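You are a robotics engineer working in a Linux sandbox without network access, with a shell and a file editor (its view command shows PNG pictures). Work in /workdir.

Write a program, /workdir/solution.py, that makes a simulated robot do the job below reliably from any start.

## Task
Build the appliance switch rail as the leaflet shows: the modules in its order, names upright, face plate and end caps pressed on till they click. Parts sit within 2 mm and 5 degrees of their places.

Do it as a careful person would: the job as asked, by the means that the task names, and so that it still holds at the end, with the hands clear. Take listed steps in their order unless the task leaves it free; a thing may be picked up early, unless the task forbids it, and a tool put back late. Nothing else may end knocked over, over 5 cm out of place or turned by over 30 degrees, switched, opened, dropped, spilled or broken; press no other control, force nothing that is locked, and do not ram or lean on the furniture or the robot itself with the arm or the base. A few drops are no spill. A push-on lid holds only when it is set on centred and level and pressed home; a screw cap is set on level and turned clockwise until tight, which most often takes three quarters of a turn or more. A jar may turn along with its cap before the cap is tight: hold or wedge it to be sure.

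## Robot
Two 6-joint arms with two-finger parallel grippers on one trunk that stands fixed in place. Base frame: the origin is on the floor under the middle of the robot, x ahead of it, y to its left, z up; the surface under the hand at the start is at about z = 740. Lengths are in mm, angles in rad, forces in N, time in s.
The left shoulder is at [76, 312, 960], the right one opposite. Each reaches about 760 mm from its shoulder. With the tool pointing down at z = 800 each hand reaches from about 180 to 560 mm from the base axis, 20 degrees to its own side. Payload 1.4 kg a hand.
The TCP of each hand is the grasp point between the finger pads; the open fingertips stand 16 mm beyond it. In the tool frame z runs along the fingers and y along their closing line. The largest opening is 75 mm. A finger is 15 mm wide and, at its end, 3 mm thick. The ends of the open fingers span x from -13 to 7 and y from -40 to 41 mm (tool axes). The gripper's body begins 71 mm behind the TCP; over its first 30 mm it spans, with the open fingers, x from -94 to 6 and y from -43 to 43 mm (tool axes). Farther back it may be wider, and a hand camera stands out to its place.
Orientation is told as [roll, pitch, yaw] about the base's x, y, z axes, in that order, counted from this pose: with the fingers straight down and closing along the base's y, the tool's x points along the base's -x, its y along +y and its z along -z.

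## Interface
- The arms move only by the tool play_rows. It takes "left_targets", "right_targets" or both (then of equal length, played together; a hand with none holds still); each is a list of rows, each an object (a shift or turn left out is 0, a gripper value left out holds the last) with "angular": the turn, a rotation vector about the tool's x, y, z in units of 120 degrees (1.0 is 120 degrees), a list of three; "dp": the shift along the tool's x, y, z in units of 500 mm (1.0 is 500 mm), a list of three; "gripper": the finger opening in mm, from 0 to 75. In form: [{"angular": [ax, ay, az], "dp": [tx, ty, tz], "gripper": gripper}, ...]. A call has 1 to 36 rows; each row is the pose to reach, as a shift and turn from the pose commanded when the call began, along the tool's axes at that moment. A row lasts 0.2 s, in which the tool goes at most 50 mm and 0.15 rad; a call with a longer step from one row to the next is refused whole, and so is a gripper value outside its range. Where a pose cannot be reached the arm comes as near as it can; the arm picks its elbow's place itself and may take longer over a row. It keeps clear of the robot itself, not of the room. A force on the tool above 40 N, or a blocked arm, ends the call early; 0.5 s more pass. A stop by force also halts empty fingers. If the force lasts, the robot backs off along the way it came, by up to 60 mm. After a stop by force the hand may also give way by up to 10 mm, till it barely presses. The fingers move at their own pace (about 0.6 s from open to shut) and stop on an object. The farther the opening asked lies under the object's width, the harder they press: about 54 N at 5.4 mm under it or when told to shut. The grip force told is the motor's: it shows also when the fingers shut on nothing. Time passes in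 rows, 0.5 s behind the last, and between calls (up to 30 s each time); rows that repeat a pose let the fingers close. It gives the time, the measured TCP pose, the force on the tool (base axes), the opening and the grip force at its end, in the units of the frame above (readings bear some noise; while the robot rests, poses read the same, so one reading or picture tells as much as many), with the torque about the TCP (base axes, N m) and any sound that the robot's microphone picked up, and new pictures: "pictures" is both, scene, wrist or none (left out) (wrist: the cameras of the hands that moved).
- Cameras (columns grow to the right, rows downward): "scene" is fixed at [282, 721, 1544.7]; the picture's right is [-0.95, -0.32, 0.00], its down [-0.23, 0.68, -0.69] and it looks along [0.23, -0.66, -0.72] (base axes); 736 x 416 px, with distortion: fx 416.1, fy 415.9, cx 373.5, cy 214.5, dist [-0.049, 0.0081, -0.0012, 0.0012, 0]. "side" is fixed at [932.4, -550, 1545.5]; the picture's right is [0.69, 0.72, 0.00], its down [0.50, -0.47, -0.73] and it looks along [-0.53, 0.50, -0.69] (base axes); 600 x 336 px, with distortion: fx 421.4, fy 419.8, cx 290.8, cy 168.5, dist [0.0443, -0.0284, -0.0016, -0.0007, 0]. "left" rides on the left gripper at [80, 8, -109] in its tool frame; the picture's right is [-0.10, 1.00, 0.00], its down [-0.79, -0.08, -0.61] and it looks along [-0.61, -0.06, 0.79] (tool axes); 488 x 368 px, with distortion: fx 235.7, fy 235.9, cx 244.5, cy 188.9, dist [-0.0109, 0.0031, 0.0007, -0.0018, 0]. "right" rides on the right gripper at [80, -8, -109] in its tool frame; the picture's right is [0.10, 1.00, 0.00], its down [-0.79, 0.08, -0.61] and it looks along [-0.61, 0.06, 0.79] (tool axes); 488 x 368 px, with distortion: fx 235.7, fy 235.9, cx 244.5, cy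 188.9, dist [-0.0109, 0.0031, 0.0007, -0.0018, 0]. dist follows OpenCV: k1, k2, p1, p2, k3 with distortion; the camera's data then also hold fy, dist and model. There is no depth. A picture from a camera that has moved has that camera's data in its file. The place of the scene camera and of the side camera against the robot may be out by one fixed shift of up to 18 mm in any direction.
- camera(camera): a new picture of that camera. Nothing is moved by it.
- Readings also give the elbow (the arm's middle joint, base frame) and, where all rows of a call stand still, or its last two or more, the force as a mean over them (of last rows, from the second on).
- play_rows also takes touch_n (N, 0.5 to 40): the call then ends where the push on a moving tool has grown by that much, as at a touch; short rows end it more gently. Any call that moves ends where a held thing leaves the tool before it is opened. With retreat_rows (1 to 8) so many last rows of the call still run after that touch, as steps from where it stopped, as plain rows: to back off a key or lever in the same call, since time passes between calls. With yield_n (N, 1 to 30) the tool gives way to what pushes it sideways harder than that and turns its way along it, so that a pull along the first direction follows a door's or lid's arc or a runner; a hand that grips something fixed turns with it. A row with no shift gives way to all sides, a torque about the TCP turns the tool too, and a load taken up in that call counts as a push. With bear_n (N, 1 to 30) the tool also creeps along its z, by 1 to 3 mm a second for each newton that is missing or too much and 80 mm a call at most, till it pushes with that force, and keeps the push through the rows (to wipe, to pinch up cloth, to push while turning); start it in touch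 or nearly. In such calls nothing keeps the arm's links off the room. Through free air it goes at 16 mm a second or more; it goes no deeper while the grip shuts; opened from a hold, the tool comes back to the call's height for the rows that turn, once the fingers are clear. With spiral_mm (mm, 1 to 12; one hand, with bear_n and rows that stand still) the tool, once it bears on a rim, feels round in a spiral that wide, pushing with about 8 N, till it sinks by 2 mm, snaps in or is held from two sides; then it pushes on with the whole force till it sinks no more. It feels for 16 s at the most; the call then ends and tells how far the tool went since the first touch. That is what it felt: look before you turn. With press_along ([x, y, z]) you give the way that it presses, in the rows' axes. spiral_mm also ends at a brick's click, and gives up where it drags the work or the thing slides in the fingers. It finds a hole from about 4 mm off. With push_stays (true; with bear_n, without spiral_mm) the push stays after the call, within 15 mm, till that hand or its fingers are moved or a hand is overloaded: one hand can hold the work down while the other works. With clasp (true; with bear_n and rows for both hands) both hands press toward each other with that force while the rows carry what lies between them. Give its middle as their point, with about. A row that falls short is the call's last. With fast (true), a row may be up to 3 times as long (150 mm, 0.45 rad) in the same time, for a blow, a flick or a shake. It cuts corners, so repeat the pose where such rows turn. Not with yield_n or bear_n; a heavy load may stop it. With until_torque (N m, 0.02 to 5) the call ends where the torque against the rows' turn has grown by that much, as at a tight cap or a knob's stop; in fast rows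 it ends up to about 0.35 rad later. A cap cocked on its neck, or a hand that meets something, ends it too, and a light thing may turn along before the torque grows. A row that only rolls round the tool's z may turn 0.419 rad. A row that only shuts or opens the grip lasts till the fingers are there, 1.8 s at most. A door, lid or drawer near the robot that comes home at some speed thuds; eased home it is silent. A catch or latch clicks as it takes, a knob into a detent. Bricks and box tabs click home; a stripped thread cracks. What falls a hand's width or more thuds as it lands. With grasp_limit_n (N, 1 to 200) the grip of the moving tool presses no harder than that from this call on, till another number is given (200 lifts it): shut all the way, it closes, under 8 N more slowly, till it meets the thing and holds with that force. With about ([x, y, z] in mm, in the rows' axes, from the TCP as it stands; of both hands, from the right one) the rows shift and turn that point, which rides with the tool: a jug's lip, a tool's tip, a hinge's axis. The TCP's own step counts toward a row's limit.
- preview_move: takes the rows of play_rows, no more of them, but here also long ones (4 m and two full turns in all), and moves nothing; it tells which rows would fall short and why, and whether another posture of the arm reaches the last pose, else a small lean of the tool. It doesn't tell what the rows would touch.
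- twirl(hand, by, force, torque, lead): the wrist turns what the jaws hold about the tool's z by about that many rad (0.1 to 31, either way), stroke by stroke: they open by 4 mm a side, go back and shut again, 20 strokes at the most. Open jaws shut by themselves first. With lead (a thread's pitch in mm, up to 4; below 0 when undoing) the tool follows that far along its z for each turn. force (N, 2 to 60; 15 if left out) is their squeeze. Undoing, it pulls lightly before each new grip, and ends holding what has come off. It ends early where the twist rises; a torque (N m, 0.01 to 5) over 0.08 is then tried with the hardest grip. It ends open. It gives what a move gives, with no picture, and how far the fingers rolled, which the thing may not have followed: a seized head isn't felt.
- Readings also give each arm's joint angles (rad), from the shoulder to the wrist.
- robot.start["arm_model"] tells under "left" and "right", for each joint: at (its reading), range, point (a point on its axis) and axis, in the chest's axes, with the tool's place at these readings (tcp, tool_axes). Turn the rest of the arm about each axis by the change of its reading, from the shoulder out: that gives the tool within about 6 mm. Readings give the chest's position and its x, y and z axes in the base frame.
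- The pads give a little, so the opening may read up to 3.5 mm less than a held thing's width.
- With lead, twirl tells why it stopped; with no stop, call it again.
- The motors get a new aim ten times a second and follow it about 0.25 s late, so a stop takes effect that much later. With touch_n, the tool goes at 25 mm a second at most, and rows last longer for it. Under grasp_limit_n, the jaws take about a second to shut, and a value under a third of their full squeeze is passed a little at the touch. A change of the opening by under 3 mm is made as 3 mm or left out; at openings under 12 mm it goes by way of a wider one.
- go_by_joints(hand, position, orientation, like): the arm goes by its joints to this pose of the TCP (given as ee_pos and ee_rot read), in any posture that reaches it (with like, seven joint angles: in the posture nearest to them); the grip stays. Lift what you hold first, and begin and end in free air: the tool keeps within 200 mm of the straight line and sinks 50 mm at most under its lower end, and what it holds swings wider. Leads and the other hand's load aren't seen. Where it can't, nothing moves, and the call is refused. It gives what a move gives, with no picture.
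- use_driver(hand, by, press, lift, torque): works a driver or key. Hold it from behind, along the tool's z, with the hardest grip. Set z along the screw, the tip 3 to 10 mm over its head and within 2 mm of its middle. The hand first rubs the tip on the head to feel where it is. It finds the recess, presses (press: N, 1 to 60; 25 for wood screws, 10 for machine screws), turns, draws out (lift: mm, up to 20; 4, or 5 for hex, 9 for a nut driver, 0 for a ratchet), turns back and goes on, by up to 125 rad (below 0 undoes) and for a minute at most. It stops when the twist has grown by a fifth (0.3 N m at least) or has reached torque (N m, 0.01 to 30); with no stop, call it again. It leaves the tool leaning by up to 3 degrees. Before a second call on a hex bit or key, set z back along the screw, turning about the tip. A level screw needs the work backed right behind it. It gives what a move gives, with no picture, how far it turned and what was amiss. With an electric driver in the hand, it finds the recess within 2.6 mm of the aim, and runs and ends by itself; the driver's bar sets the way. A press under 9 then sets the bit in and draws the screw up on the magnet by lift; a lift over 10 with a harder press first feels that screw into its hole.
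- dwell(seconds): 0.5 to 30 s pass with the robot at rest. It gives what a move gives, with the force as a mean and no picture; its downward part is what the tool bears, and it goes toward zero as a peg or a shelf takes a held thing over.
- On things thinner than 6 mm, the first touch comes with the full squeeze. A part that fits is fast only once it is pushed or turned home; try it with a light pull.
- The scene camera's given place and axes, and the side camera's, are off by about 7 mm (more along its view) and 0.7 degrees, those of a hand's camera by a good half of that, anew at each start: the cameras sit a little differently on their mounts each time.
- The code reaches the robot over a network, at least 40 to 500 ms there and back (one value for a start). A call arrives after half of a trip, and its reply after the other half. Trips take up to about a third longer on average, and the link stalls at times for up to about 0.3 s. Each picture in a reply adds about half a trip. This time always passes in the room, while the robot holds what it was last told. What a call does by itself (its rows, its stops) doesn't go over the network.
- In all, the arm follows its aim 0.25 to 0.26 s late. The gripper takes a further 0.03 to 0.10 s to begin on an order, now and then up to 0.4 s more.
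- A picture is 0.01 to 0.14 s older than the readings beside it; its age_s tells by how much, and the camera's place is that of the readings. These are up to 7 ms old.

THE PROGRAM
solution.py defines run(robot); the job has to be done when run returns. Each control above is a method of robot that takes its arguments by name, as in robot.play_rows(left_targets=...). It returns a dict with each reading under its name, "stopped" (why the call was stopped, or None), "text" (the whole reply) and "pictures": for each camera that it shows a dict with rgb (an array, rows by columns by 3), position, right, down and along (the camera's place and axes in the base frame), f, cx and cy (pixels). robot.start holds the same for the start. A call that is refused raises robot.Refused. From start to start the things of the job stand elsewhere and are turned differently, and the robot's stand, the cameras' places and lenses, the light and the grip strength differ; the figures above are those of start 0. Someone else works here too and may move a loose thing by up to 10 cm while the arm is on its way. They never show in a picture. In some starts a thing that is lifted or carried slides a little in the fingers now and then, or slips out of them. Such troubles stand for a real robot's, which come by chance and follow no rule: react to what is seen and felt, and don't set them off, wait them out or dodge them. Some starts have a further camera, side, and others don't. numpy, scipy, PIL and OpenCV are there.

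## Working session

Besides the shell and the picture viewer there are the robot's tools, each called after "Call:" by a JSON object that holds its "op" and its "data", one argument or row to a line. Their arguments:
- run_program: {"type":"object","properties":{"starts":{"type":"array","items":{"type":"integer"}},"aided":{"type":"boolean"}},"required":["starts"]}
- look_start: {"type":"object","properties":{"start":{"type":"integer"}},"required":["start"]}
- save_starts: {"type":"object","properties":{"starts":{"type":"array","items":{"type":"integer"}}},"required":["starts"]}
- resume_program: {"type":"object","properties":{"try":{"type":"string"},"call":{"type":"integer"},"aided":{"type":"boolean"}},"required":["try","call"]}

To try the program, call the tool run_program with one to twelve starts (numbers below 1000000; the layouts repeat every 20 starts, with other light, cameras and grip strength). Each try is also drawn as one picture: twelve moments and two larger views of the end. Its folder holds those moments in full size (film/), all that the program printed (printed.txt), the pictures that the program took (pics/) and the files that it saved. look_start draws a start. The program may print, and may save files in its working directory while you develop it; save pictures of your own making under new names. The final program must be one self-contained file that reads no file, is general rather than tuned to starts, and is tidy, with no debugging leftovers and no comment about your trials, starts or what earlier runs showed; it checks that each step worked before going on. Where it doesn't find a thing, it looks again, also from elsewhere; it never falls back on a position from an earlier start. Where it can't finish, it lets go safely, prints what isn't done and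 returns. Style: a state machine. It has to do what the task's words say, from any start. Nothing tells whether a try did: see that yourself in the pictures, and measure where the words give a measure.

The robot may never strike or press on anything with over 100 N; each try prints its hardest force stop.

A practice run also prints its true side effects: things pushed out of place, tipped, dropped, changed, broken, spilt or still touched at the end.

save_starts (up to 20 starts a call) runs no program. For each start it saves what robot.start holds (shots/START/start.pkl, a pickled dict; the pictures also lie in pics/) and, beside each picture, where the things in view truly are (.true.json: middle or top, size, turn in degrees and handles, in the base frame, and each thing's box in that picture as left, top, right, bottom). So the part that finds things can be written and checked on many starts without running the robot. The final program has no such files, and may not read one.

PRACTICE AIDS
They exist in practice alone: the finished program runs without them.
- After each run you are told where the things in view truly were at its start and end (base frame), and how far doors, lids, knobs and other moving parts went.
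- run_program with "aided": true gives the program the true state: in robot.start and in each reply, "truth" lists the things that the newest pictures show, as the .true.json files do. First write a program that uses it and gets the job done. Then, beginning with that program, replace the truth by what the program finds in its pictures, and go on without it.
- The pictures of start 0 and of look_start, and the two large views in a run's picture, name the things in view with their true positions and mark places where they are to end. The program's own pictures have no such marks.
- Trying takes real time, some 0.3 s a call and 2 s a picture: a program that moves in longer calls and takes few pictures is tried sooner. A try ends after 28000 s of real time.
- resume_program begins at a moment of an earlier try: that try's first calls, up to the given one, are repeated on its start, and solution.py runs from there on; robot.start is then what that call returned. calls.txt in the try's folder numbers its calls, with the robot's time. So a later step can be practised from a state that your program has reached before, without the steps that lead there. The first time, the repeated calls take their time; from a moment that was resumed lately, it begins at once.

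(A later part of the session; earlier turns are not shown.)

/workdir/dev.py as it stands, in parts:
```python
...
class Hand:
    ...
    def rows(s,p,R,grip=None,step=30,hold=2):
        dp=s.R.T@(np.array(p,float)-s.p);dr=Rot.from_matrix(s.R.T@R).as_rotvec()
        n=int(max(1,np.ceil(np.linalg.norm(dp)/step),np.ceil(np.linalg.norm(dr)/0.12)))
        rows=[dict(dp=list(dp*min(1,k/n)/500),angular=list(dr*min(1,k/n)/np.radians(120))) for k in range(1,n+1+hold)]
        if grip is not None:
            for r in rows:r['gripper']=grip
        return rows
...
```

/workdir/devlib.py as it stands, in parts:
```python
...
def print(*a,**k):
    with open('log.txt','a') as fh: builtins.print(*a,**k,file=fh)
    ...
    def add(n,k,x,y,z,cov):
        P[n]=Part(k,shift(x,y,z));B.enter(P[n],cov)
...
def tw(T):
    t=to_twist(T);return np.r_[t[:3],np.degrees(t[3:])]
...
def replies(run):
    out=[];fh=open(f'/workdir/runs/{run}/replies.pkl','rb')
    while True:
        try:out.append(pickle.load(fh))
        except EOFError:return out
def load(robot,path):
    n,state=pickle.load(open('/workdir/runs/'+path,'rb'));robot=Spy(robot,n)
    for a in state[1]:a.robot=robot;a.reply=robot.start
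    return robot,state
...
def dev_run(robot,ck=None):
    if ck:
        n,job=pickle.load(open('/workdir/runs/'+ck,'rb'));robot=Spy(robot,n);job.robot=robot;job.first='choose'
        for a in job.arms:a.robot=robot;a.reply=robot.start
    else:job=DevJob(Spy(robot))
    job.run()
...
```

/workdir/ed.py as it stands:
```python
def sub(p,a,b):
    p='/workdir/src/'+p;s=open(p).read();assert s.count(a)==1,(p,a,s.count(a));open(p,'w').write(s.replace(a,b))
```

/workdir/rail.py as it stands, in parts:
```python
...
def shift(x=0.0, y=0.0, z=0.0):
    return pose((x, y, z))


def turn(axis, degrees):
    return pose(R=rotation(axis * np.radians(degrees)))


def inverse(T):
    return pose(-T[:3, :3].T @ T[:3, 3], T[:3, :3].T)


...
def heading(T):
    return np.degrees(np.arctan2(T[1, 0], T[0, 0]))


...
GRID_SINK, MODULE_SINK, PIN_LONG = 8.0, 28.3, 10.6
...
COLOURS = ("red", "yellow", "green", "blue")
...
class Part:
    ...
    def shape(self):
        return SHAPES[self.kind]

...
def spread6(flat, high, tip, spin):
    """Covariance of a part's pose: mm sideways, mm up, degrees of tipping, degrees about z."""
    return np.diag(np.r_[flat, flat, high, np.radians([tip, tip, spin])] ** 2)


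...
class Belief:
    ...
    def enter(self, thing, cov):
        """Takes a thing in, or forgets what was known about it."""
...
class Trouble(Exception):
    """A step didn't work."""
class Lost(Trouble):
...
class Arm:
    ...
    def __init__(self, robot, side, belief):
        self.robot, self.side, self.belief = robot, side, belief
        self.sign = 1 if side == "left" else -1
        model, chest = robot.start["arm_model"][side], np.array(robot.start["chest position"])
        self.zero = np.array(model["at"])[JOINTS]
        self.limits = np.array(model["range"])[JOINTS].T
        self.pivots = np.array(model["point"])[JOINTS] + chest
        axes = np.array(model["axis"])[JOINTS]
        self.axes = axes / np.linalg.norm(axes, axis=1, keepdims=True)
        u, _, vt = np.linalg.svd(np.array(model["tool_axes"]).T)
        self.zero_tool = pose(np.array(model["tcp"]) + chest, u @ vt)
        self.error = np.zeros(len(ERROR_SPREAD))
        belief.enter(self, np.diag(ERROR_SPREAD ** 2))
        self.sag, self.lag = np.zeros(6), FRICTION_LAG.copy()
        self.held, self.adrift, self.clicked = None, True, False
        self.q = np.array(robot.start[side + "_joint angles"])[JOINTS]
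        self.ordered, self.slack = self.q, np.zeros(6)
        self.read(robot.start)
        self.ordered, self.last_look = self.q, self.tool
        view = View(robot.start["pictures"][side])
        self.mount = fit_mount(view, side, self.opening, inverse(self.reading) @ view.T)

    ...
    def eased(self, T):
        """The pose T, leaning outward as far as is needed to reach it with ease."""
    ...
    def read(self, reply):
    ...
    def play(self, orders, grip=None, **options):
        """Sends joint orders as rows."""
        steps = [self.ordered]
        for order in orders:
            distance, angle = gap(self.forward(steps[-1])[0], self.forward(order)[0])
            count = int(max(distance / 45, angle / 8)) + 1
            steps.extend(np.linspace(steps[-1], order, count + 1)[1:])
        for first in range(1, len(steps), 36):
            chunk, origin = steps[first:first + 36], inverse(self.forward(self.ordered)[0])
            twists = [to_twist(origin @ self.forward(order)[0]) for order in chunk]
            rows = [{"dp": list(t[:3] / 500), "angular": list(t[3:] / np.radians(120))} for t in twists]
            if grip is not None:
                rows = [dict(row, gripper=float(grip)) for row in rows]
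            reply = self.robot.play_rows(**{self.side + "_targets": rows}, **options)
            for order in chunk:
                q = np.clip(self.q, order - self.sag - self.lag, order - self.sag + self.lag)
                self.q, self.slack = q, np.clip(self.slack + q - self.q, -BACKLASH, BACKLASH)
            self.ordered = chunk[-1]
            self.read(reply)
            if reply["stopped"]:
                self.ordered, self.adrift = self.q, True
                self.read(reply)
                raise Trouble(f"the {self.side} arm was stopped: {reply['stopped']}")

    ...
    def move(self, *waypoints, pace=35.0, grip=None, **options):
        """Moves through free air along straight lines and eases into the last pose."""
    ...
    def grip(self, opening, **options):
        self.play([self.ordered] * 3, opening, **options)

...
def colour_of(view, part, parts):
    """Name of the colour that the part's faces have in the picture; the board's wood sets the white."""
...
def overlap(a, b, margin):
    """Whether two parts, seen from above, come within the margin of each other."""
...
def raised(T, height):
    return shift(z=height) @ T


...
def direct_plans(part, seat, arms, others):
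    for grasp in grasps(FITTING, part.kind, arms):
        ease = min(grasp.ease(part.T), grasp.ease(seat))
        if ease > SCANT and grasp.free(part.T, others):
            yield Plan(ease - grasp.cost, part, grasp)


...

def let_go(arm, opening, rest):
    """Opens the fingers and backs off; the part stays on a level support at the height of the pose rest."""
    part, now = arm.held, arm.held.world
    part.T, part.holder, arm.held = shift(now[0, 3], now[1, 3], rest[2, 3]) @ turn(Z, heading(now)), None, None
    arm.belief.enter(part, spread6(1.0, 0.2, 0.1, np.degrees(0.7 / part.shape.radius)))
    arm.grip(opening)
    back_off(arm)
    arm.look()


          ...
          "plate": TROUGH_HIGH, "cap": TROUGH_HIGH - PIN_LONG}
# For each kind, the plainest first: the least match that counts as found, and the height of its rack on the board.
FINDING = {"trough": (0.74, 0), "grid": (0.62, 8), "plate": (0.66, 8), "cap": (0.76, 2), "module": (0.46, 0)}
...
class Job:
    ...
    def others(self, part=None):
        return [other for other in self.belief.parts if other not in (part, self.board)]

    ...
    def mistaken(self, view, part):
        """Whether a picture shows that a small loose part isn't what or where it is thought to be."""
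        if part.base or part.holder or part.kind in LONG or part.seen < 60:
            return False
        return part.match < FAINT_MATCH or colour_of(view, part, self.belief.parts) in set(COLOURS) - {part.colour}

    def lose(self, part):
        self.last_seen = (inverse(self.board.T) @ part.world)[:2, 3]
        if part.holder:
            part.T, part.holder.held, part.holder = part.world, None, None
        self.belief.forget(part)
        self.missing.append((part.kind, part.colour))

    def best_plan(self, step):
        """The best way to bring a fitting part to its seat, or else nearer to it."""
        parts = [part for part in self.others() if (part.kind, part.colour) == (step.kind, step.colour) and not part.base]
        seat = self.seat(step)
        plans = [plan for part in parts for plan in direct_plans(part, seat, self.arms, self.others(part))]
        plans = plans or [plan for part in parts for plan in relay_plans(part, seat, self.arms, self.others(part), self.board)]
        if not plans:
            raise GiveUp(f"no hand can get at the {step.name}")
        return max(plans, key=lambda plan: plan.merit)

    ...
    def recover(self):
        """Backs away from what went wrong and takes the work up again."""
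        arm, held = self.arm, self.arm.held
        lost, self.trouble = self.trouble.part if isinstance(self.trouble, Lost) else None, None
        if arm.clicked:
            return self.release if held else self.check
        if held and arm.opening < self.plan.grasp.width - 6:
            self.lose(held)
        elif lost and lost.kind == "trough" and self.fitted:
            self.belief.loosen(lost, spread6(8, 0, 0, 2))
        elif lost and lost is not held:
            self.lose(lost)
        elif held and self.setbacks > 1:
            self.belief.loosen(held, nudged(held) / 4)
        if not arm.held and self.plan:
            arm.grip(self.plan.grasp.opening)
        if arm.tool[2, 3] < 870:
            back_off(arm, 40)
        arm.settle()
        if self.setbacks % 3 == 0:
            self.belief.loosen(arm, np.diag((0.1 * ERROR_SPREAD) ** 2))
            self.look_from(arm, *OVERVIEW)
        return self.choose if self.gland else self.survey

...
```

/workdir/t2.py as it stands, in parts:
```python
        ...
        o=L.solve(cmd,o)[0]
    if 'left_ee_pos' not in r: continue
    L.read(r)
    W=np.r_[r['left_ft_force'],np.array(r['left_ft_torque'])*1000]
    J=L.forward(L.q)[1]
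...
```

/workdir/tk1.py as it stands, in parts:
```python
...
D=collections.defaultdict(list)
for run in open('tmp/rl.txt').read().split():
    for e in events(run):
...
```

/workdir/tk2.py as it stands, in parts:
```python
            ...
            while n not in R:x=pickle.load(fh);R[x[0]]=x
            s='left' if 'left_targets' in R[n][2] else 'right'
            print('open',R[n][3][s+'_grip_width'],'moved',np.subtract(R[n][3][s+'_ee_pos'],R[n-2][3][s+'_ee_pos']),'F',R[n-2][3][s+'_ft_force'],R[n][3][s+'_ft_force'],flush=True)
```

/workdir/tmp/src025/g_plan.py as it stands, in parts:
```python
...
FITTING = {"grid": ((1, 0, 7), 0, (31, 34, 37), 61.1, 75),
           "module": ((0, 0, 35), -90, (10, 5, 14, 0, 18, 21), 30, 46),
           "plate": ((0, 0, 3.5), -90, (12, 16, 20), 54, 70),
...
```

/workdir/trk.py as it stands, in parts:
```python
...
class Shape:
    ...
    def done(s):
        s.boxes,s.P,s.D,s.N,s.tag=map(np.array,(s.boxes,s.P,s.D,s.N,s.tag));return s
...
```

```bash
cd /workdir && cat > tk3.py <<'EOF'
from devlib import *
out=[]
for run in open('tmp/rl.txt').read().split():
    L=replies(run)
    for i,(n,k,kw,r) in enumerate(L):
        if k=='play_rows' and i>2:
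            s='left' if 'left_targets' in kw else 'right';rows=kw[s+'_targets']
            if len(rows)==3 and rows[0].get('gripper')==0 and L[i-1][1]=='camera':
                p=L[i-2][3];c=L[i-1][3]
                out.append((run,n,s,np.subtract(r[s+'_ee_pos'],p[s+'_ee_pos']),np.subtract(r[s+'_joint angles'],p[s+'_joint angles'])*1000,r[s+'_grip_width'],r['time_s']-p['time_s'],r[s+'_ft_force'],[x for x in c if 'ee_pos' in x]))
d=np.array([o[3] for o in out]);print(len(d),np.percentile(d,[0,2,10,50,90,98,100],axis=0).T)
for o in sorted(out,key=lambda o:o[3][2])[:14]:print(*o)
EOF
python tk3.py
```

```text
596 [[-2.9 -1.3 -0.8  0.   0.6  1.4  3.7]
 [-2.6 -0.9 -0.5  0.   0.5  0.9  1.9]
 [-6.2 -2.2 -1.3 -0.3  0.3  1.9  7.7]]
023_start309 181 left [-1.8  0.6 -6.2] [ 0. 12.  0. -2.  0.  0.  0.] 40.7 2.5 [-2.7, 0.2, 0.7] []
024_start401 31 left [-0.7  0.  -3.1] [ 2.  9.  0. -9.  7.  5. -2.] 42.5 2.200000000000003 [-3.5, 1.7, 0.4] []
024_start403 220 right [ 0.6  0.4 -2.7] [  2.  -2.   0.  12. -17.   3.   0.] 19.8 2.3000000000000114 [-1.3, -0.3, 0.5] []
024_start406 257 right [-1.1  0.3 -2.7] [ 0.  9.  0. -3.  3.  0. -3.] 53.0 1.6000000000000227 [-1.1, 1.0, 0.8] []
019_start113 103 left [-1.   0.5 -2.7] [  0. -28.   0.  70. -45.   3.  -1.] 29.0 2.4000000000000057 [-0.6, -1.4, 0.4] []
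024_start406 239 left [-1.3  0.7 -2.7] [0. 7. 0. 0. 0. 5. 0.] 52.8 2.0 [-0.1, 0.1, 1.6] []
025_start419 99 left [-1.   0.1 -2.7] [-2.  2.  0. 11. -6.  0.  0.] 40.7 2.8999999999999773 [-3.3, -0.5, 0.1] []
025_start418 220 right [-0.9 -0.7 -2.5] [ -2.  -6.   0.  23. -19.   0.   0.] 28.8 1.900000000000034 [3.1, 0.1, 0.4] []
024_start402 23 left [-0.2 -0.1 -2.3] [  2.   0.   0.  11. -16.   4.   0.] 42.6 2.5999999999999943 [-1.5, 1.0, 1.5] []
024_start404 75 left [ 0.1  0.  -2.3] [ -2.   0.   0.   8. -10.  -1.   0.] 28.9 2.3000000000000114 [0.4, 0.2, 1.2] []
025_start418 148 right [-0.1 -0.4 -2.3] [ -1.   0.   0.  11. -12.   0.   0.] 28.8 1.9000000000000057 [-1.4, 0.4, 0.9] []
024_start401 83 left [-0.3  0.8 -2.3] [-2.  7.  0. -3.  5. -1.  0.] 28.9 2.1000000000000227 [-0.7, -0.2, 1.2] []
023_start314 73 left [ 0.  -0.8 -2.2] [  0.  -4.   0.  17. -21.  -3.   0.] 40.6 1.8000000000000114 [1.4, -2.3, 3.1] []
023_start318 83 left [-0.3  0.4 -2.2] [  0.   0.   0.  11. -11.   0.   0.] 29.1 1.5 [-1.9, 0.6, 1.2] []
```

```bash
cd /workdir && sed -i 's/"module": ((0, 0, 35)/"module": ((0, 0, 36)/' src/g_plan.py && grep -c "0, 0, 36" src/g_plan.py; for f in runs/02[345]_*/log.txt; do if grep -q "didn't go in" $f; then echo -n "${f:14:3}: "; grep -A1 "didn't go in" $f | grep -v "^--" | sed 's/   TROUBLE the //; s/ didn.t go in//; s/clicked.*//; s/  */ /g' | paste - - | tr '\n' ';' ; echo; fi; done | cut -c1-330
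```

```text
2
308: fuse	 off [-8.9 -8.4 28.5 -1.6 0.2 -0.9] ;fuse	 off [-5.6 -7.3 28. -1.2 -0.2 -1. ] ;fuse	 off [-7.6 -9.4 27.9 -1.7 0.5 -1.3] ;fuse	 off [-11.4 -10.1 28.2 -2.2 1.1 -1.1] ;end cap	 off [-6.1 -2.7 7.7 -0.6 0.8 -0.1] ;
310: red module	 off [-7.2 9.1 27.4 1.6 0.6 0.9] ;
311: blue module	 off [-8.8 12.7 27.5 2.6 0.5 0.7] ;
312: grid	 off [19.3 3.4 7.9 0.3 -4.1 1.6] ;grid	 off [20.1 2.8 8.1 0.2 -4.2 1.9] ;grid	 off [ 2. -5.3 -0.4 -0.3 -0.3 -0. ] ;grid	 off [-2.4 -4.7 0.4 -0.2 0. 0.5] ;end cap	 off [-6. 2.3 8.9 0.1 0.8 0.3] ;end cap	 off [-5.8 1.7 8.8 0.3 0.8 0.3] ;end cap	 off [-6.5 1.7 8.6 0.1 0.7 0.1] ;end cap	 off [-7.8 2.8 8.7 0.4 1. 0.4] ;end 
314: red module	 off [-7.7 8.2 27.3 1.8 0.8 1.1] ;
315: red module	 off [-6.4 9.6 27.5 1.5 0.6 1.1] ;
316: red module	 off [-8.8 10.8 27.8 2.2 0.9 0.9] ;end cap	 off [-5.7 -1.7 7.8 -0.4 0.5 -0.3] ;
317: end cap	 off [-1.8 -0.7 8.9 -0.1 0.1 -0.1] ;
318: red module	 off [-7.5 8.3 27.8 1.4 0.5 1.1] ;end cap	 off [-3.8 -0.9 7.5 0.3 0.1 -0.3] ;end cap	 off [-8.6 -2.7 7.1 -0.5 1.3 -0.3] ;
319: end cap	 off [-6.2 -2.6 8.1 -0.1 0.6 -0.3] ;
407: face plate	 off [ 0.6 -0.6 7.7 -0.3 -0.8 0.2] ;
413: end cap	 off [-5.1 -1.8 8.8 -0.1 0.8 0.1] ;
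422: end cap	 off [-6.9 -1.5 7.8 0.4 1.2 -0.5] ;
```

```bash
cd /workdir && python - <<'EOF'
from ed import sub
p='h_hand.py'
sub(p,'''def let_go(arm, opening, rest):
    """Opens the fingers and backs off; the part stays on a level support at the height of the pose rest."""
    part, now = arm.held, arm.held.world
    part.T, part.holder, arm.held = shift(now[0, 3], now[1, 3], rest[2, 3]) @ turn(Z, heading(now)), None, None
    arm.belief.enter(part, spread6(1.0, 0.2, 0.1, np.degrees(0.7 / part.shape.radius)))
    arm.grip(opening)
''','''def note_resting(arm, height, cov):
    """From now on the held part is taken to rest below the hand, level and at this height."""
    part, now = arm.held, arm.held.world
    part.T, part.holder, arm.held = shift(now[0, 3], now[1, 3], height) @ turn(Z, heading(now)), None, None
    arm.belief.enter(part, cov)


def let_go(arm, opening, rest):
    """Opens the fingers and backs off; the part stays on a level support at the height of the pose rest."""
    note_resting(arm, rest[2, 3], spread6(1.0, 0.2, 0.1, np.degrees(0.7 / arm.held.shape.radius)))
    arm.grip(opening)
''')
p='i_job.py'
sub(p,'''        if held and arm.opening < self.plan.grasp.width - 6:
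            self.lose(held)
''','''        if held and arm.opening < self.plan.grasp.width - 6:
            self.note_drop(held)
''')
sub(p,'''    def best_plan(self, step):''','''    def note_drop(self, part):
        """A part that fell over its seat should rest on the rail; elsewhere it has to be searched for."""
        seat, perch = self.seat(self.steps[0]), PERCH[part.kind]
        if self.plan.spot is None and np.linalg.norm((part.world - seat)[:2, 3]) < 25:
            note_resting(part.holder, seat[2, 3] + perch / 2, spread6(4, perch / 2, 4, np.degrees(4 / part.shape.radius)))
        else:
            self.lose(part)

    def obstacles(self, part):
        """The other parts, except those that this one rests on."""
        return [other for other in self.others(part) if not overlap(part, other, -6)]

    def best_plan(self, step):''')
sub(p,'''direct_plans(part, seat, self.arms, self.others(part))]''','''direct_plans(part, seat, self.arms, self.obstacles(part))]''')
sub(p,'''# For each kind, the plainest first''','''# How far above its seat a part stays when it hasn't gone in.
PERCH = {"grid": GRID_SINK, "module": MODULE_SINK, "plate": 12.2, "cap": PIN_LONG}
# For each kind, the plainest first''')
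EOF
./build.sh; cat > solution.py <<'EOF'
import sys;sys.path.insert(0,'/workdir')
from devlib import *
import rail
_hover=rail.hover;done=set()
def hover(arm,goal,tol):
    k=arm.held.kind
    if k not in done:
        done.add(k);print('   INJECT DROP',k,tw(inverse(goal())@arm.held.world))
        arm.grip(min(75,arm.opening+14));arm.move(arm.eased(raised(arm.tool,40)),pace=20);arm.grip(0)
        raise Trouble('test drop')
    _hover(arm,goal,tol)
rail.hover=hover
def run(robot): dev_run(robot)
EOF
```

```text
(no output)
```

Call:
{"op": "run_program", "data": {
  "starts": [501,516]
}}

```text
start 501: the program ran to its end; ended at 451 s after 284 calls; force stops 0; side effects: none; picture: runs/026_start501/film.png
truly, at the start (base frame, mm): module grid middle [571.0, 45.0, 768.0], turned -90.0 degrees; red hob module middle [493.0, -225.0, 774.0], turned -90.0 degrees; white fuse module middle [493.0, 250.0, 774.0], turned -90.0 degrees; blue fridge module middle [568.0, 415.0, 774.0], turned -90.0 degrees; white fuse module middle [493.0, 380.0, 774.0], turned -90.0 degrees; yellow hood module middle [493.0, 315.0, 774.0], turned -90.0 degrees; white fuse module middle [568.0, -325.0, 774.0], turned -90.0 degrees; green washer module middle [493.0, -160.0, 774.0], turned -90.0 degrees; white fuse module middle [493.0, -290.0, 774.0], turned -90.0 degrees; face plate middle [656.0, 45.0, 767.0], turned -90.0 degrees; end cap middle [493.0, 445.0, 766.0], turned -90.0 degrees; end cap middle [493.0, -355.0, 766.0], turned -90.0 degrees; aluminium trough middle [484.0, 56.0, 769.0], turned -90.0 degrees; switch kit board middle [568.0, 45.0, 751.0], turned -90.0 degrees
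truly, at the end (base frame, mm): module grid middle [485.0, 46.0, 786.0], turned -90.0 degrees; red hob module middle [564.0, 149.0, 765.0], turned 87.0 degrees; white fuse module middle [493.0, 250.0, 774.0], turned -90.0 degrees; blue fridge module middle [568.0, 415.0, 774.0], turned -90.0 degrees; white fuse module middle [493.0, 380.0, 774.0], turned -90.0 degrees; yellow hood module middle [493.0, 315.0, 774.0], turned -90.0 degrees; white fuse module middle [568.0, -325.0, 774.0], turned -90.0 degrees; green washer module middle [493.0, -160.0, 774.0], turned -90.0 degrees; white fuse module middle [493.0, -290.0, 774.0], turned -90.0 degrees; face plate middle [387.0, 214.0, 747.0], turned -90.0 degrees; end cap middle [493.0, 445.0, 766.0], turned -90.0 degrees; end cap middle [493.0, -355.0, 766.0], turned -90.0 degrees; aluminium trough middle [484.0, 56.0, 769.0], turned -90.0 degrees; switch kit board middle [568.0, 45.0, 751.0], turned -90.0 degrees
truly, parts that move: laser bracket slides from 0 (shut) to 160 (open) mm: -0 at the start, -0 to -0 on the way, -0 at the end
Setback: test drop
Setback: test drop
Setback: the fingers didn't close on the red module
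Setback: the fingers didn't close on the red module
Setback: the fingers didn't close on the red module
Setback: the fingers didn't close on the red module
Setback: the red module isn't where it was
Setback: the red module isn't where it was
Giving up: can't find: red module
Not done: red module, blue module, yellow module, green module, fuse, fuse, fuse, fuse, face plate, end cap, end cap

start 516: the program ran to its end; ended at 224 s after 113 calls; force stops 0; side effects: none; picture: runs/026_start516/film.png
truly, at the start (base frame, mm): module grid middle [571.0, 45.0, 768.0], turned -90.0 degrees; red hob module middle [493.0, -225.0, 774.0], turned -90.0 degrees; white fuse module middle [493.0, 250.0, 774.0], turned -90.0 degrees; blue fridge module middle [568.0, 415.0, 774.0], turned -90.0 degrees; white fuse module middle [493.0, 380.0, 774.0], turned -90.0 degrees; yellow hood module middle [493.0, 315.0, 774.0], turned -90.0 degrees; white fuse module middle [568.0, -325.0, 774.0], turned -90.0 degrees; green washer module middle [493.0, -160.0, 774.0], turned -90.0 degrees; white fuse module middle [493.0, -290.0, 774.0], turned -90.0 degrees; face plate middle [656.0, 45.0, 767.0], turned -90.0 degrees; end cap middle [493.0, 445.0, 766.0], turned -90.0 degrees; end cap middle [493.0, -355.0, 766.0], turned -90.0 degrees; aluminium trough middle [484.0, 56.0, 769.0], turned -90.0 degrees
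truly, at the end (base frame, mm): module grid middle [483.0, 43.0, 794.0], turned -89.0 degrees; red hob module middle [493.0, -225.0, 774.0], turned -90.0 degrees; white fuse module middle [493.0, 250.0, 774.0], turned -90.0 degrees; blue fridge module middle [568.0, 415.0, 774.0], turned -90.0 degrees; white fuse module middle [493.0, 380.0, 774.0], turned -90.0 degrees; yellow hood module middle [493.0, 315.0, 774.0], turned -90.0 degrees; white fuse module middle [568.0, -325.0, 774.0], turned -90.0 degrees; green washer module middle [493.0, -160.0, 774.0], turned -90.0 degrees; white fuse module middle [493.0, -290.0, 774.0], turned -90.0 degrees; face plate middle [389.0, 214.0, 747.0], turned -90.0 degrees; end cap middle [493.0, 445.0, 766.0], turned -90.0 degrees; end cap middle [493.0, -355.0, 766.0], turned -90.0 degrees; aluminium trough middle [484.0, 56.0, 769.0], turned -90.0 degrees; switch kit board middle [568.0, 45.0, 751.0], turned -90.0 degrees
truly, parts that move: laser bracket slides from 0 (shut) to 160 (open) mm: -0 at the start, -0 to -0 on the way, -0 at the end; laser pole crank turns from 0 (shut) to 2880 (open) degrees: -0 at the start, -0 to -0 on the way, -0 at the end
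Setback: test drop
Setback: the grid isn't where it was
Giving up: can't find: grid
Not done: grid, red module, blue module, yellow module, green module, fuse, fuse, fuse, fuse, face plate, end cap, end cap
```

```bash
cd /workdir && grep -A12 "INJECT" runs/026_start516/log.txt | cut -c1-220; grep -A9 "INJECT" runs/026_start501/log.txt | cut -c1-220; cat > mont.py <<'EOF'
import sys,cv2,numpy as np
ims=[cv2.imread(f)[200:] for f in sys.argv[1:]]
if len(ims)%2:ims.append(ims[-1]*0)
cv2.imwrite('/workdir/tmp/m.jpg',cv2.resize(np.vstack([np.hstack(ims[i:i+2]) for i in range(0,len(ims),2)]),None,fx=.75,fy=.75,interpolation=cv2.INTER_AREA))
EOF
```

```text
   INJECT DROP grid [-5.1  1.8 12.3  1.7 -7.2 -0. ]
## recover call 50 t=86.6 grid
   TROUBLE test drop
   off [-6.4 -2.6 73.4  0.6  0.6  0.2] clicked False open 0.0
## choose call 51 t=88.3 grid
   plan grid left merit 0.85 cost 0.000 at [477.8  42.8 782.6   0.   -0.    0.2]  cpu 0.0
## pick call 51 t=88.3 grid
look 53 left corr [-0.6 -0.2 -0.3  0.  -0.  -0.1] board:202/0.95 trough:201/0.82 grid:787/0.30 green:47/0.94 cpu 1.3
## recover call 53 t=None grid
   TROUBLE the grid isn't where it was
## choose call 55 t=94.9 grid
## search call 55 t=94.9 grid
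look 57 left corr [-0.9  0.1  0.6 -0.  -0.1 -0.1] board:259/0.97 trough:714/0.75 plate:163/0.97 green:163/0.91 red:64/0.95 fuse:161/0.85 cpu 0.2
   INJECT DROP grid [-3.6  2.6 11.4  1.7 -7.4 -0.1]
## recover call 58 t=94.6 grid
   TROUBLE test drop
   off [-3.9 -2.5 72.3  0.3  0.3  0.3] clicked False open 0.0
## choose call 59 t=96.2 grid
   plan grid left merit 0.85 cost 0.000 at [480.1  41.8 782.8   0.   -0.    0.3]  cpu 0.0
## pick call 59 t=96.2 grid
look 61 left corr [-0.9  0.3 -0.4 -0.1 -0.1 -0. ] board:206/0.98 trough:73/0.97 grid:860/1.00 green:47/0.98 cpu 0.4
look 63 left corr [-0.2  0.3 -0.4  0.1  0.1  0.1] board:195/0.96 trough:42/1.00 grid:751/0.99 plate:43/0.91 green:29/0.90 cpu 0.1
## fit call 64 t=101.6 grid
--
   INJECT DROP module [ 1.4 -5.  20.6 -1.2 -0.4  0.3]
## recover call 105 t=164.9 red module
   TROUBLE test drop
   off [  4.3  -6.8 100.7 -10.7  -6.7  -0.3] clicked False open 0.0
## choose call 106 t=166.4 red module
   plan red module left merit 0.85 cost 0.000 at [488.4 136.2 780.5   0.   -0.    0.5]  cpu 0.0
## pick call 106 t=166.4 red module
look 108 left corr [-0.2  0.3 -1.  -0.2  0.   0. ] board:124/0.96 trough:408/0.94 grid:588/0.98 plate:418/1.00 red:142/0.75 cpu 0.3
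look 110 left corr [-0.   0.2 -0.  -0.1 -0.1  0. ] board:107/0.87 trough:287/0.95 grid:561/0.97 plate:433/1.00 red:139/0.53 cpu 0.4
look 112 left corr [ 0.5 -0.2  0.1 -0.1  0.1 -0. ] board:106/0.86 trough:288/0.92 grid:577/0.98 plate:413/1.00 red:139/0.61 cpu 0.4
```

```bash
cd /workdir && python mont.py runs/026_start516/o053.jpg runs/026_start501/o108.jpg runs/026_start501/o112.jpg $(ls runs/026_start501/o1[3-9]*.jpg | head -1); sed -n '/look 112/,/search/p' runs/026_start501/log.txt | grep -v "^## \(choose\|pick\)" | cut -c1-170 | head -50
```

```text
look 112 left corr [ 0.5 -0.2  0.1 -0.1  0.1 -0. ] board:106/0.86 trough:288/0.92 grid:577/0.98 plate:413/1.00 red:139/0.61 cpu 0.4
look 114 left corr [ 0.6 -0.3  0.1  0.   0.  -0.1] board:83/0.81 trough:246/0.91 grid:458/0.97 plate:435/0.99 red:139/0.59 cpu 0.4
look 116 left corr [-0.3  0.4 -0.4 -0.1  0.   0. ] board:56/0.89 trough:220/0.84 grid:478/0.96 plate:424/0.98 red:131/0.56 cpu 0.4
## recover call 117 t=177.8 red module
   TROUBLE the fingers didn't close on the red module
   plan red module left merit 0.85 cost 0.000 at [487.8 126.5 788.2   2.2   5.1  -3.8]  cpu 0.0
look 121 left corr [-0.1 -0.7  1.6  0.1 -0.2  0. ] board:114/0.82 trough:306/0.95 grid:525/0.98 plate:406/1.00 red:121/0.54 cpu 0.4
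look 123 left corr [ 0.3 -0.  -0.9 -0.   0.1  0. ] board:110/0.75 trough:274/0.92 grid:535/0.97 plate:373/1.00 red:120/0.58 cpu 0.4
look 125 left corr [-1.1 -0.3 -0.1  0.  -0.1  0.2] board:109/0.77 trough:344/0.96 grid:613/0.98 plate:361/1.00 red:120/0.57 cpu 0.4
look 127 left corr [-0.9 -0.5  0.4  0.   0.   0.1] board:77/0.82 trough:260/0.89 grid:482/0.99 plate:372/0.97 red:116/0.55 cpu 0.4
look 129 left corr [ 1.8  0.7  0.3  0.   0.2 -0.2] board:36/0.92 trough:276/0.93 grid:476/0.95 plate:406/0.98 red:111/0.54 cpu 0.4
look 131 left corr [ 0.4 -0.3  0.1  0.  -0.  -0. ] board:51/0.92 trough:231/0.89 grid:490/0.98 plate:403/0.97 red:115/0.60 cpu 0.4
## recover call 132 t=193.8 red module
   TROUBLE the fingers didn't close on the red module
look 136 left corr [ 0.3  0.9 -0.2  0.2 -0.2  0.3] board:316/0.99 trough:413/0.91 grid:674/1.00 plate:66/1.00 blue:27/0.96 green:163/0.91 red:149/0.60 yellow:137/0.92 fus
   plan red module left merit 0.85 cost 0.000 at [491.6 125.6 787.7   2.3   4.9  -1.5]  cpu 0.1
look 138 left corr [-0.7 -0.9 -0.6 -0.3  0.  -0.3] board:123/0.81 trough:404/0.97 grid:614/0.98 plate:380/1.00 red:121/0.64 cpu 0.4
look 140 left corr [ 0.4  0.  -0.1  0.   0.1  0.1] board:106/0.88 trough:316/0.96 grid:608/0.99 plate:365/1.00 red:120/0.58 cpu 0.5
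look 142 left corr [-0.8 -0.  -0.2  0.   0.   0.1] board:89/0.67 trough:296/0.93 grid:516/0.99 plate:367/0.98 red:118/0.57 cpu 0.4
look 144 left corr [ 0.9  0.1  0.6  0.   0.  -0.1] board:83/0.86 trough:303/0.92 grid:488/0.98 plate:381/0.98 red:114/0.56 cpu 0.4
look 146 left corr [ 0.6  0.4  0.4  0.  -0.  -0.2] board:37/0.92 trough:219/0.92 grid:488/0.97 plate:399/0.97 red:115/0.62 cpu 0.4
look 148 left corr [-1.1  0.3 -1.  -0.1 -0.1  0.1] board:72/0.93 trough:229/0.90 grid:505/0.98 plate:390/0.97 red:116/0.64 cpu 0.4
## recover call 149 t=218.2 red module
   TROUBLE the fingers didn't close on the red module
   plan red module left merit 0.85 cost 0.000 at [488.  120.1 787.9   2.    4.6  -2.9]  cpu 0.1
look 153 left corr [ 0.3 -0.8  0.3  0.1  0.   0. ] board:113/0.81 trough:303/0.96 grid:572/0.99 plate:381/0.99 red:120/0.61 cpu 0.4
look 155 left corr [-0.2  0.2 -0.3  0.  -0.1  0. ] board:109/0.85 trough:298/0.95 grid:613/0.98 plate:361/1.00 red:120/0.57 cpu 0.4
look 157 left corr [ 0.1  0.  -0.1  0.   0.1  0. ] board:91/0.70 trough:294/0.91 grid:517/0.99 plate:368/0.98 red:119/0.61 cpu 0.4
look 159 left corr [-0.2 -0.1  0.9  0.   0.  -0. ] board:79/0.82 trough:278/0.91 grid:480/0.99 plate:381/0.98 red:114/0.62 cpu 0.4
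look 161 left corr [ 0.5 -0.   0.3  0.   0.1 -0. ] board:85/0.74 trough:245/0.91 grid:482/0.98 plate:395/0.98 red:114/0.66 cpu 0.2
## recover call 162 t=232.3 red module
   TROUBLE the fingers didn't close on the red module
   plan red module left merit 0.85 cost 0.000 at [487.1 120.4 788.    1.9   4.3  -2.5]  cpu 0.0
look 166 left corr [-0.7 -0.4 -1.  -0.1 -0.1  0.1] board:122/0.88 trough:339/0.96 grid:613/0.97 plate:369/1.00 green:19/1.00 red:122/0.62 cpu 0.4
look 168 left corr [ 0.1 -0.  -0.1  0.   0.1 -0. ] board:111/0.84 trough:328/0.97 grid:611/0.99 plate:360/1.00 red:120/0.60 cpu 0.4
look 170 left corr [-1.5 -0.3  0.1  0.   0.   0.3] board:90/0.73 trough:281/0.95 grid:514/0.99 plate:366/0.98 red:120/0.57 cpu 0.4
look 172 left corr [ 1.8  0.9  0.5 -0.   0.  -0.2] board:81/0.88 trough:278/0.90 grid:443/0.97 plate:389/0.97 red:123/0.53 cpu 0.3
look 174 left corr [ 0.6  0.1  0.4 -0.  -0.  -0.1] board:67/0.94 trough:224/0.86 grid:422/0.98 plate:408/0.98 red:124/0.48 cpu 0.4
## recover call 174 t=None red module
   TROUBLE the red module isn't where it was
look 178 left corr [-0.3  0.2 -0.9  0.3 -0.1  0.4] board:314/0.97 trough:413/0.92 grid:730/1.00 plate:72/1.00 blue:25/0.92 green:163/0.94 yellow:135/0.92 fuse:161/0.90 fu
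## search call 178 t=None red module
```

View /workdir/tmp/m.jpg

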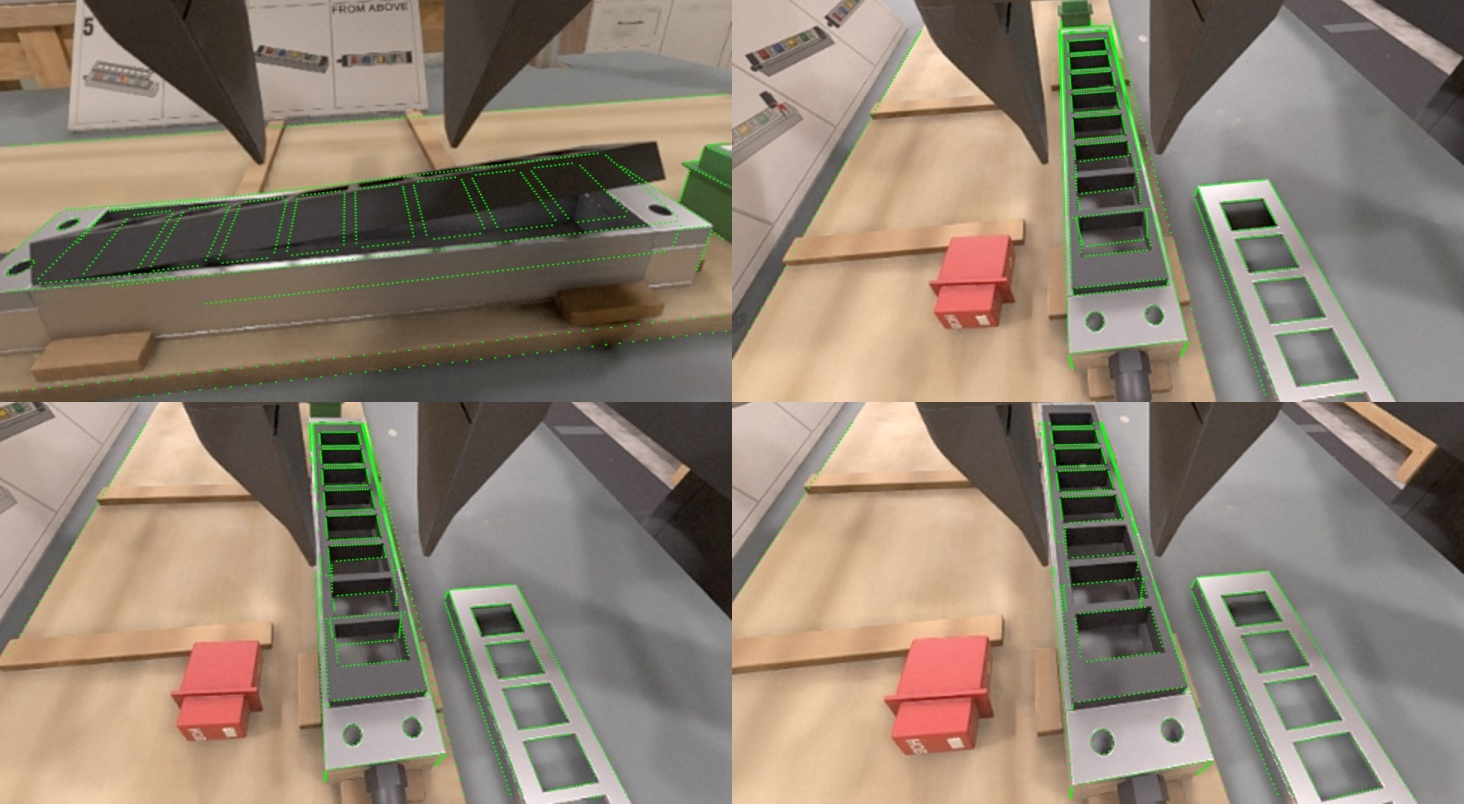

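```bash
cd /workdir && python - <<'EOF'
from ed import sub
sub('i_job.py','''colour_of(view, part, self.belief.parts) in set(COLOURS) - {part.colour}''','''colour_of(view, part, self.belief.parts) in {"pale", *COLOURS} - {part.colour}''')
sub('h_hand.py','''    arm.grip(0)
    if abs(''','''    arm.grip(0)
    if arm.opening < 5:
        raise Lost(part)
    if abs(''')
EOF
./build.sh; for r in 025_start413 025_start418 025_start420; do grep "## choose.*face plate" runs/$r/log.txt | head -1; done
cat > solution.py <<'EOF'
import sys;sys.path.insert(0,'/workdir')
from devlib import *
import rail,glob
_hover=rail.hover;done={'grid','module'}
def hover(arm,goal,tol):
    k=arm.held.kind
    if k not in done:
        done.add(k);print('   INJECT DROP',k,tw(inverse(goal())@arm.held.world))
        arm.grip(min(75,arm.opening+14));arm.move(arm.eased(raised(arm.tool,40)),pace=20);arm.grip(0)
        raise Trouble('test drop')
    _hover(arm,goal,tol)
rail.hover=hover
def run(robot): dev_run(robot,find_ck(robot,['025_start413','025_start418','025_start420']))
EOF
cat >> devlib.py <<'EOF'
def find_ck(robot,runs):
    for run in runs:
        for n,k,kw,r in replies(run):
            key=[x for x in r if x.endswith('ee_pos')]
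            if os.path.exists(f'/workdir/runs/{run}/ck{n:03d}.pkl') and key and all(np.allclose(r[x],robot.start.get(x,0),atol=.5) for x in key):return f'{run}/ck{n:03d}.pkl'
    raise KeyError(list(robot.start))
EOF
ls runs/025_start413/ck*; tail -3 runs/025_start413/calls.txt
```

```text
## choose call 227 t=None face plate
## choose call 231 t=None face plate
## choose call 223 t=None face plate
runs/025_start413/ck016.pkl
runs/025_start413/ck018.pkl
runs/025_start413/ck036.pkl
runs/025_start413/ck058.pkl
runs/025_start413/ck075.pkl
runs/025_start413/ck094.pkl
runs/025_start413/ck108.pkl
runs/025_start413/ck122.pkl
runs/025_start413/ck136.pkl
runs/025_start413/ck155.pkl
runs/025_start413/ck172.pkl
runs/025_start413/ck194.pkl
runs/025_start413/ck209.pkl
runs/025_start413/ck227.pkl
runs/025_start413/ck254.pkl
runs/025_start413/ck271.pkl
runs/025_start413/ck283.pkl
runs/025_start413/ck303.pkl
304 491.6 s play_rows
305 491.7 s camera
306 495.2 s play_rows
```

```bash
cd /workdir && python - <<'EOF'
s=open('devlib.py').read();s=s[:s.index('def find_ck')]+'''def find_ck(robot,cks):
    import glob,json
    pos=[p['position'] for p in robot.start['pictures'].values()]
    for ck in cks:
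        for f in glob.glob(f'/workdir/runs/{ck.split("/")[0]}/pics/*t.json'):
            if '/000_' not in f and any(np.allclose(json.load(open(f))['position'],p,atol=.3) for p in pos):return ck
    raise KeyError(list(robot.start))
'''
open('devlib.py','w').write(s)
EOF
sed -i "s#\['025_start413','025_start418','025_start420'\]#['025_start413/ck227.pkl','025_start418/ck231.pkl','025_start420/ck223.pkl']#" solution.py
```

```text
(no output)
```

Call:
{"op": "resume_program", "data": {
  "try": "025_start413",
  "call": 227
}}

```text
start 413: the program ran to its end; ended at 591 s after 118 calls; force stops 0; side effects: rail trough tipped; picture: runs/027_start413/film.png
truly, at the start (base frame, mm): module grid middle [571.0, 45.0, 768.0], turned -90.0 degrees; red hob module middle [493.0, -225.0, 774.0], turned -90.0 degrees; white fuse module middle [493.0, 250.0, 774.0], turned -90.0 degrees; blue fridge module middle [568.0, 415.0, 774.0], turned -90.0 degrees; white fuse module middle [493.0, 380.0, 774.0], turned -90.0 degrees; yellow hood module middle [493.0, 315.0, 774.0], turned -90.0 degrees; white fuse module middle [568.0, -325.0, 774.0], turned -90.0 degrees; green washer module middle [493.0, -160.0, 774.0], turned -90.0 degrees; white fuse module middle [493.0, -290.0, 774.0], turned -90.0 degrees; face plate middle [656.0, 45.0, 767.0], turned -90.0 degrees; end cap middle [493.0, 445.0, 766.0], turned -90.0 degrees; end cap middle [493.0, -355.0, 766.0], turned -90.0 degrees; aluminium trough middle [484.0, 56.0, 769.0], turned -90.0 degrees; switch kit board middle [568.0, 45.0, 751.0], turned -90.0 degrees
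truly, at the end (base frame, mm): module grid middle [343.0, 53.0, 764.0], turned -90.0 degrees; red hob module middle [344.0, 152.0, 762.0], turned -90.0 degrees; white fuse module middle [343.0, 67.0, 762.0], turned -90.0 degrees; blue fridge module middle [343.0, 95.0, 762.0], turned -90.0 degrees; white fuse module middle [343.0, 123.0, 762.0], turned -90.0 degrees; yellow hood module middle [342.0, 40.0, 762.0], turned -90.0 degrees; white fuse module middle [342.0, -45.0, 762.0], turned -91.0 degrees; green washer module middle [342.0, -17.0, 762.0], turned -91.0 degrees; white fuse module middle [343.0, 11.0, 762.0], turned -91.0 degrees; face plate middle [291.0, 48.0, 747.0], turned -90.0 degrees; end cap middle [493.0, 445.0, 766.0], turned -90.0 degrees; end cap middle [493.0, -355.0, 766.0], turned -90.0 degrees; aluminium trough middle [403.0, 64.0, 767.0], turned -90.0 degrees; switch kit board middle [568.0, 45.0, 751.0], turned -90.0 degrees
truly, parts that move: laser bracket slides from 0 (shut) to 160 (open) mm: -0 at the start, -0 to -0 on the way, -0 at the end; laser pole crank turns from 0 (shut) to 2880 (open) degrees: -0 at the start, -0 to -0 on the way, -0 at the end
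Setback: test drop
Setback: the face plate didn't click
Setback: the left hand doesn't get into place with the face plate
Setback: the left arm was stopped: stopped in row 3 (left hand): the held thing left the tool; the commanded pose is now the measured one
Setback: the face plate isn't where it was
Giving up: can't find: face plate
Not done: face plate, end cap, end cap
```

Call:
{"op": "resume_program", "data": {
  "try": "025_start418",
  "call": 231
}}

```text
start 418: the program ran to its end; ended at 580 s after 100 calls; force stops 0; side effects: none; picture: runs/028_start418/film.png
truly, at the start (base frame, mm): module grid middle [571.0, 45.0, 768.0], turned -90.0 degrees; red hob module middle [493.0, -225.0, 774.0], turned -90.0 degrees; white fuse module middle [493.0, 250.0, 774.0], turned -90.0 degrees; blue fridge module middle [568.0, 415.0, 774.0], turned -90.0 degrees; white fuse module middle [493.0, 380.0, 774.0], turned -90.0 degrees; yellow hood module middle [493.0, 315.0, 774.0], turned -90.0 degrees; white fuse module middle [568.0, -325.0, 774.0], turned -90.0 degrees; green washer module middle [493.0, -160.0, 774.0], turned -90.0 degrees; white fuse module middle [493.0, -290.0, 774.0], turned -90.0 degrees; face plate middle [656.0, 45.0, 767.0], turned -90.0 degrees; end cap middle [493.0, 445.0, 766.0], turned -90.0 degrees; end cap middle [493.0, -355.0, 766.0], turned -90.0 degrees; aluminium trough middle [484.0, 56.0, 769.0], turned -90.0 degrees; switch kit board middle [568.0, 45.0, 751.0], turned -90.0 degrees
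truly, at the end (base frame, mm): module grid middle [484.0, 45.0, 786.0], turned -90.0 degrees; red hob module middle [484.0, 143.0, 788.0], turned -90.0 degrees; white fuse module middle [484.0, 59.0, 788.0], turned -90.0 degrees; blue fridge module middle [484.0, 87.0, 788.0], turned -90.0 degrees; white fuse module middle [484.0, 115.0, 788.0], turned -90.0 degrees; yellow hood module middle [484.0, 31.0, 788.0], turned -90.0 degrees; white fuse module middle [484.0, -53.0, 788.0], turned -90.0 degrees; green washer module middle [484.0, -25.0, 788.0], turned -90.0 degrees; white fuse module middle [484.0, 3.0, 788.0], turned -90.0 degrees; face plate middle [484.0, 45.0, 793.0], turned -90.0 degrees; end cap middle [484.0, 183.0, 790.0], turned -91.0 degrees; end cap middle [484.0, -93.0, 790.0], turned -90.0 degrees; aluminium trough middle [484.0, 56.0, 769.0], turned -90.0 degrees; switch kit board middle [568.0, 45.0, 751.0], turned -90.0 degrees
truly, parts that move: laser bracket slides from 0 (shut) to 160 (open) mm: -0 at the start, -0 to -0 on the way, -0 at the end; laser pole crank turns from 0 (shut) to 2880 (open) degrees: -0 at the start, -0 to -0 on the way, -0 at the end
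Setback: test drop
Setback: the face plate didn't go in
Setback: test drop
The rail is built.
```

```bash
cd /workdir && sed -n '/INJECT/,/search/p' runs/027_start413/log.txt | sed 's/ \(red\|blue\|green\|yellow\|fuse\):[0-9/.]*//g; s/cpu.*//' | cut -c1-170 | head -50; python - <<'EOF'
from devlib import *
for n,k,kw,r in replies('027_start413'):
    if k!='camera' and 244<n<275:print(n,k,r['left_ee_pos'],r['left_ft_force'],r['left_grip_width'],[l for l in r['text'].split('\n') if l.startswith(('heard','stopped'))])
EOF
```

```text
   INJECT DROP plate [-1.1  2.2  8.4 -0.1  1.2 -0.4]
## recover call 238 t=372.8 face plate
   TROUBLE test drop
   off [-1.7  0.1 69.6  0.2 -7.4 -0.2] clicked False open 0.0
## choose call 239 t=374.3 face plate
   plan face plate left merit 0.83 cost 0.000 at [481.5  45.7 792.9  -0.   -0.   -0.1]  
## pick call 239 t=374.3 face plate
look 241 left corr [ 1.2  4.  -0.1  0.7  0.3 -0.2] board:53/0.62 plate:242/0.87 
look 243 left corr [-1.  -0.3  1.1 -0.1 -0.1  0. ] board:48/0.69 plate:222/0.84 
look 245 left corr [-1.3 -0.5  0.1 -0.  -0.1 -0. ] board:90/0.50 plate:223/0.71 
look 247 left corr [ 0.5  0.2  0.9 -0.  -0.6  0.1] board:76/0.63 plate:213/0.68 
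look 249 left corr [0.2 0.5 0.4 0.  0.  0. ] board:76/0.37 plate:214/0.68 
look 251 left corr [0.1 0.3 0.1 0.  0.  0. ] board:73/0.48 plate:240/0.78 
look 253 left corr [-0.2  0.1  1.  -0.1 -0.4 -0. ] board:74/0.41 plate:230/0.84 
## fit call 254 t=394.1 face plate
look 256 left corr [ 0.5 -3.7 -3.6 -0.3  1.1 -0.2] board:42/0.93 trough:84/0.93 grid:69/0.83 plate:476/0.66 
look 258 left corr [ 0.2  0.1  0.6  0.  -0.1  0.1] board:37/0.89 plate:476/0.72 
look 260 left corr [-0.1 -0.2  0.  -0.  -0.   0.1] board:36/0.89 plate:476/0.69 
look 262 left corr [ 0.3  0.1  0.3 -0.   0.  -0. ] board:36/0.89 plate:476/0.69 
look 264 left corr [ 1.2  2.2  2.1 -0.1 -0.1 -0.2] board:26/0.96 plate:239/0.90 
## press call 264 t=None face plate
   off [ 0.7  1.7  0.3 -0.   0.6 -0. ] clicked False open 54.4
## recover call 267 t=417.5 face plate
   TROUBLE the face plate didn't click
   off [ 2.6  1.1 -6.1 -0.6  0.7 -0.1] clicked False open 53.6
## choose call 269 t=420.1 face plate
## fit call 269 t=420.1 face plate
look 271 left corr [ 5.5  3.7  4.  -0.6  0.   0. ] board:50/0.56 plate:266/0.82 
look 273 left corr [-4.8  1.3  3.1  0.5 -1.5  0.8] board:68/0.38 plate:166/0.90 
look 275 left corr [-0.   1.3  4.   1.1 -0.7  0.3] board:70/0.14 plate:185/0.91 
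look 277 left corr [ -8.4  18.8 -16.   -4.2  -1.2  -1. ] board:39/0.05 plate:472/0.60 
look 279 left corr [10.8  4.7 -1.1  0.4  0.9 -0.6] board:36/0.00 plate:473/0.58 
## recover call 279 t=None face plate
   TROUBLE the left hand doesn't get into place with the face plate
   off [-0.9  6.3 19.7 -0.5 -6.4  0.2] clicked False open 53.6
   [call 281 ] STOPPED stopped in row 3 (left hand): the held thing left the tool; the commanded pose is now the measured one
## recover call 281 t=436.9 face plate
   TROUBLE the left arm was stopped: stopped in row 3 (left hand): the held thing left the tool; the commanded pose is now the measured one
   off [ -5.9   6.6 115.6  -2.8  -8.7  11.2] clicked False open 0.0
## choose call 283 t=439.4 face plate
   plan face plate left merit 0.85 cost 0.000 at [476.8  52.3 792.9  -0.   -0.   11.7]  
## pick call 283 t=439.4 face plate
look 285 left corr [-1.3 -6.5 -2.6  0.3  1.3  0.5] board:101/0.09 trough:136/0.01 grid:92/0.08 plate:292/0.24 
## recover call 285 t=None face plate
   TROUBLE the face plate isn't where it was
## choose call 287 t=445.9 face plate
## search call 287 t=445.9 face plate
246 play_rows [483.5, 44.9, 805.4] [-1.1, 1.0, 1.3] 70.2 []
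248 play_rows [483.1, 47.3, 806.5] [2.4, -0.7, 0.0] 70.2 []
250 play_rows [484.3, 46.5, 807.2] [2.1, -0.6, -0.4] 70.2 []
252 play_rows [484.7, 51.6, 808.4] [2.0, -1.7, 0.0] 70.2 []
254 play_rows [485.2, 52.8, 808.8] [-0.8, -0.3, -0.3] 54.4 []
255 play_rows [478.4, 47.8, 840.0] [1.7, -0.2, -1.3] 54.4 []
257 play_rows [485.7, 51.7, 821.1] [-1.0, 0.2, -0.9] 54.4 []
259 play_rows [484.3, 47.9, 819.8] [-2.5, 1.9, -0.8] 54.4 []
261 play_rows [486.4, 49.4, 821.2] [-0.3, -0.3, -1.7] 54.4 []
263 play_rows [487.8, 51.0, 805.7] [0.5, -0.4, 4.2] 54.4 []
265 play_rows [487.3, 51.2, 801.0] [1.0, -0.9, 19.3] 53.6 []
266 play_rows [487.5, 50.9, 797.7] [-1.4, 1.4, 25.4] 53.6 []
267 play_rows [489.9, 50.4, 799.9] [-2.2, 0.3, 3.6] 53.6 []
268 play_rows [488.8, 50.7, 810.3] [-0.6, 0.5, -7.7] 53.6 []
269 go_by_joints [489.8, 50.8, 807.1] [-1.1, 0.1, -2.9] 53.6 []
270 play_rows [481.8, 51.4, 815.3] [4.3, -1.0, -8.1] 53.6 []
272 play_rows [481.1, 49.0, 808.9] [0.5, 0.6, -7.4] 53.6 []
274 play_rows [479.2, 50.1, 812.9] [4.3, -2.4, -8.1] 53.6 []
```

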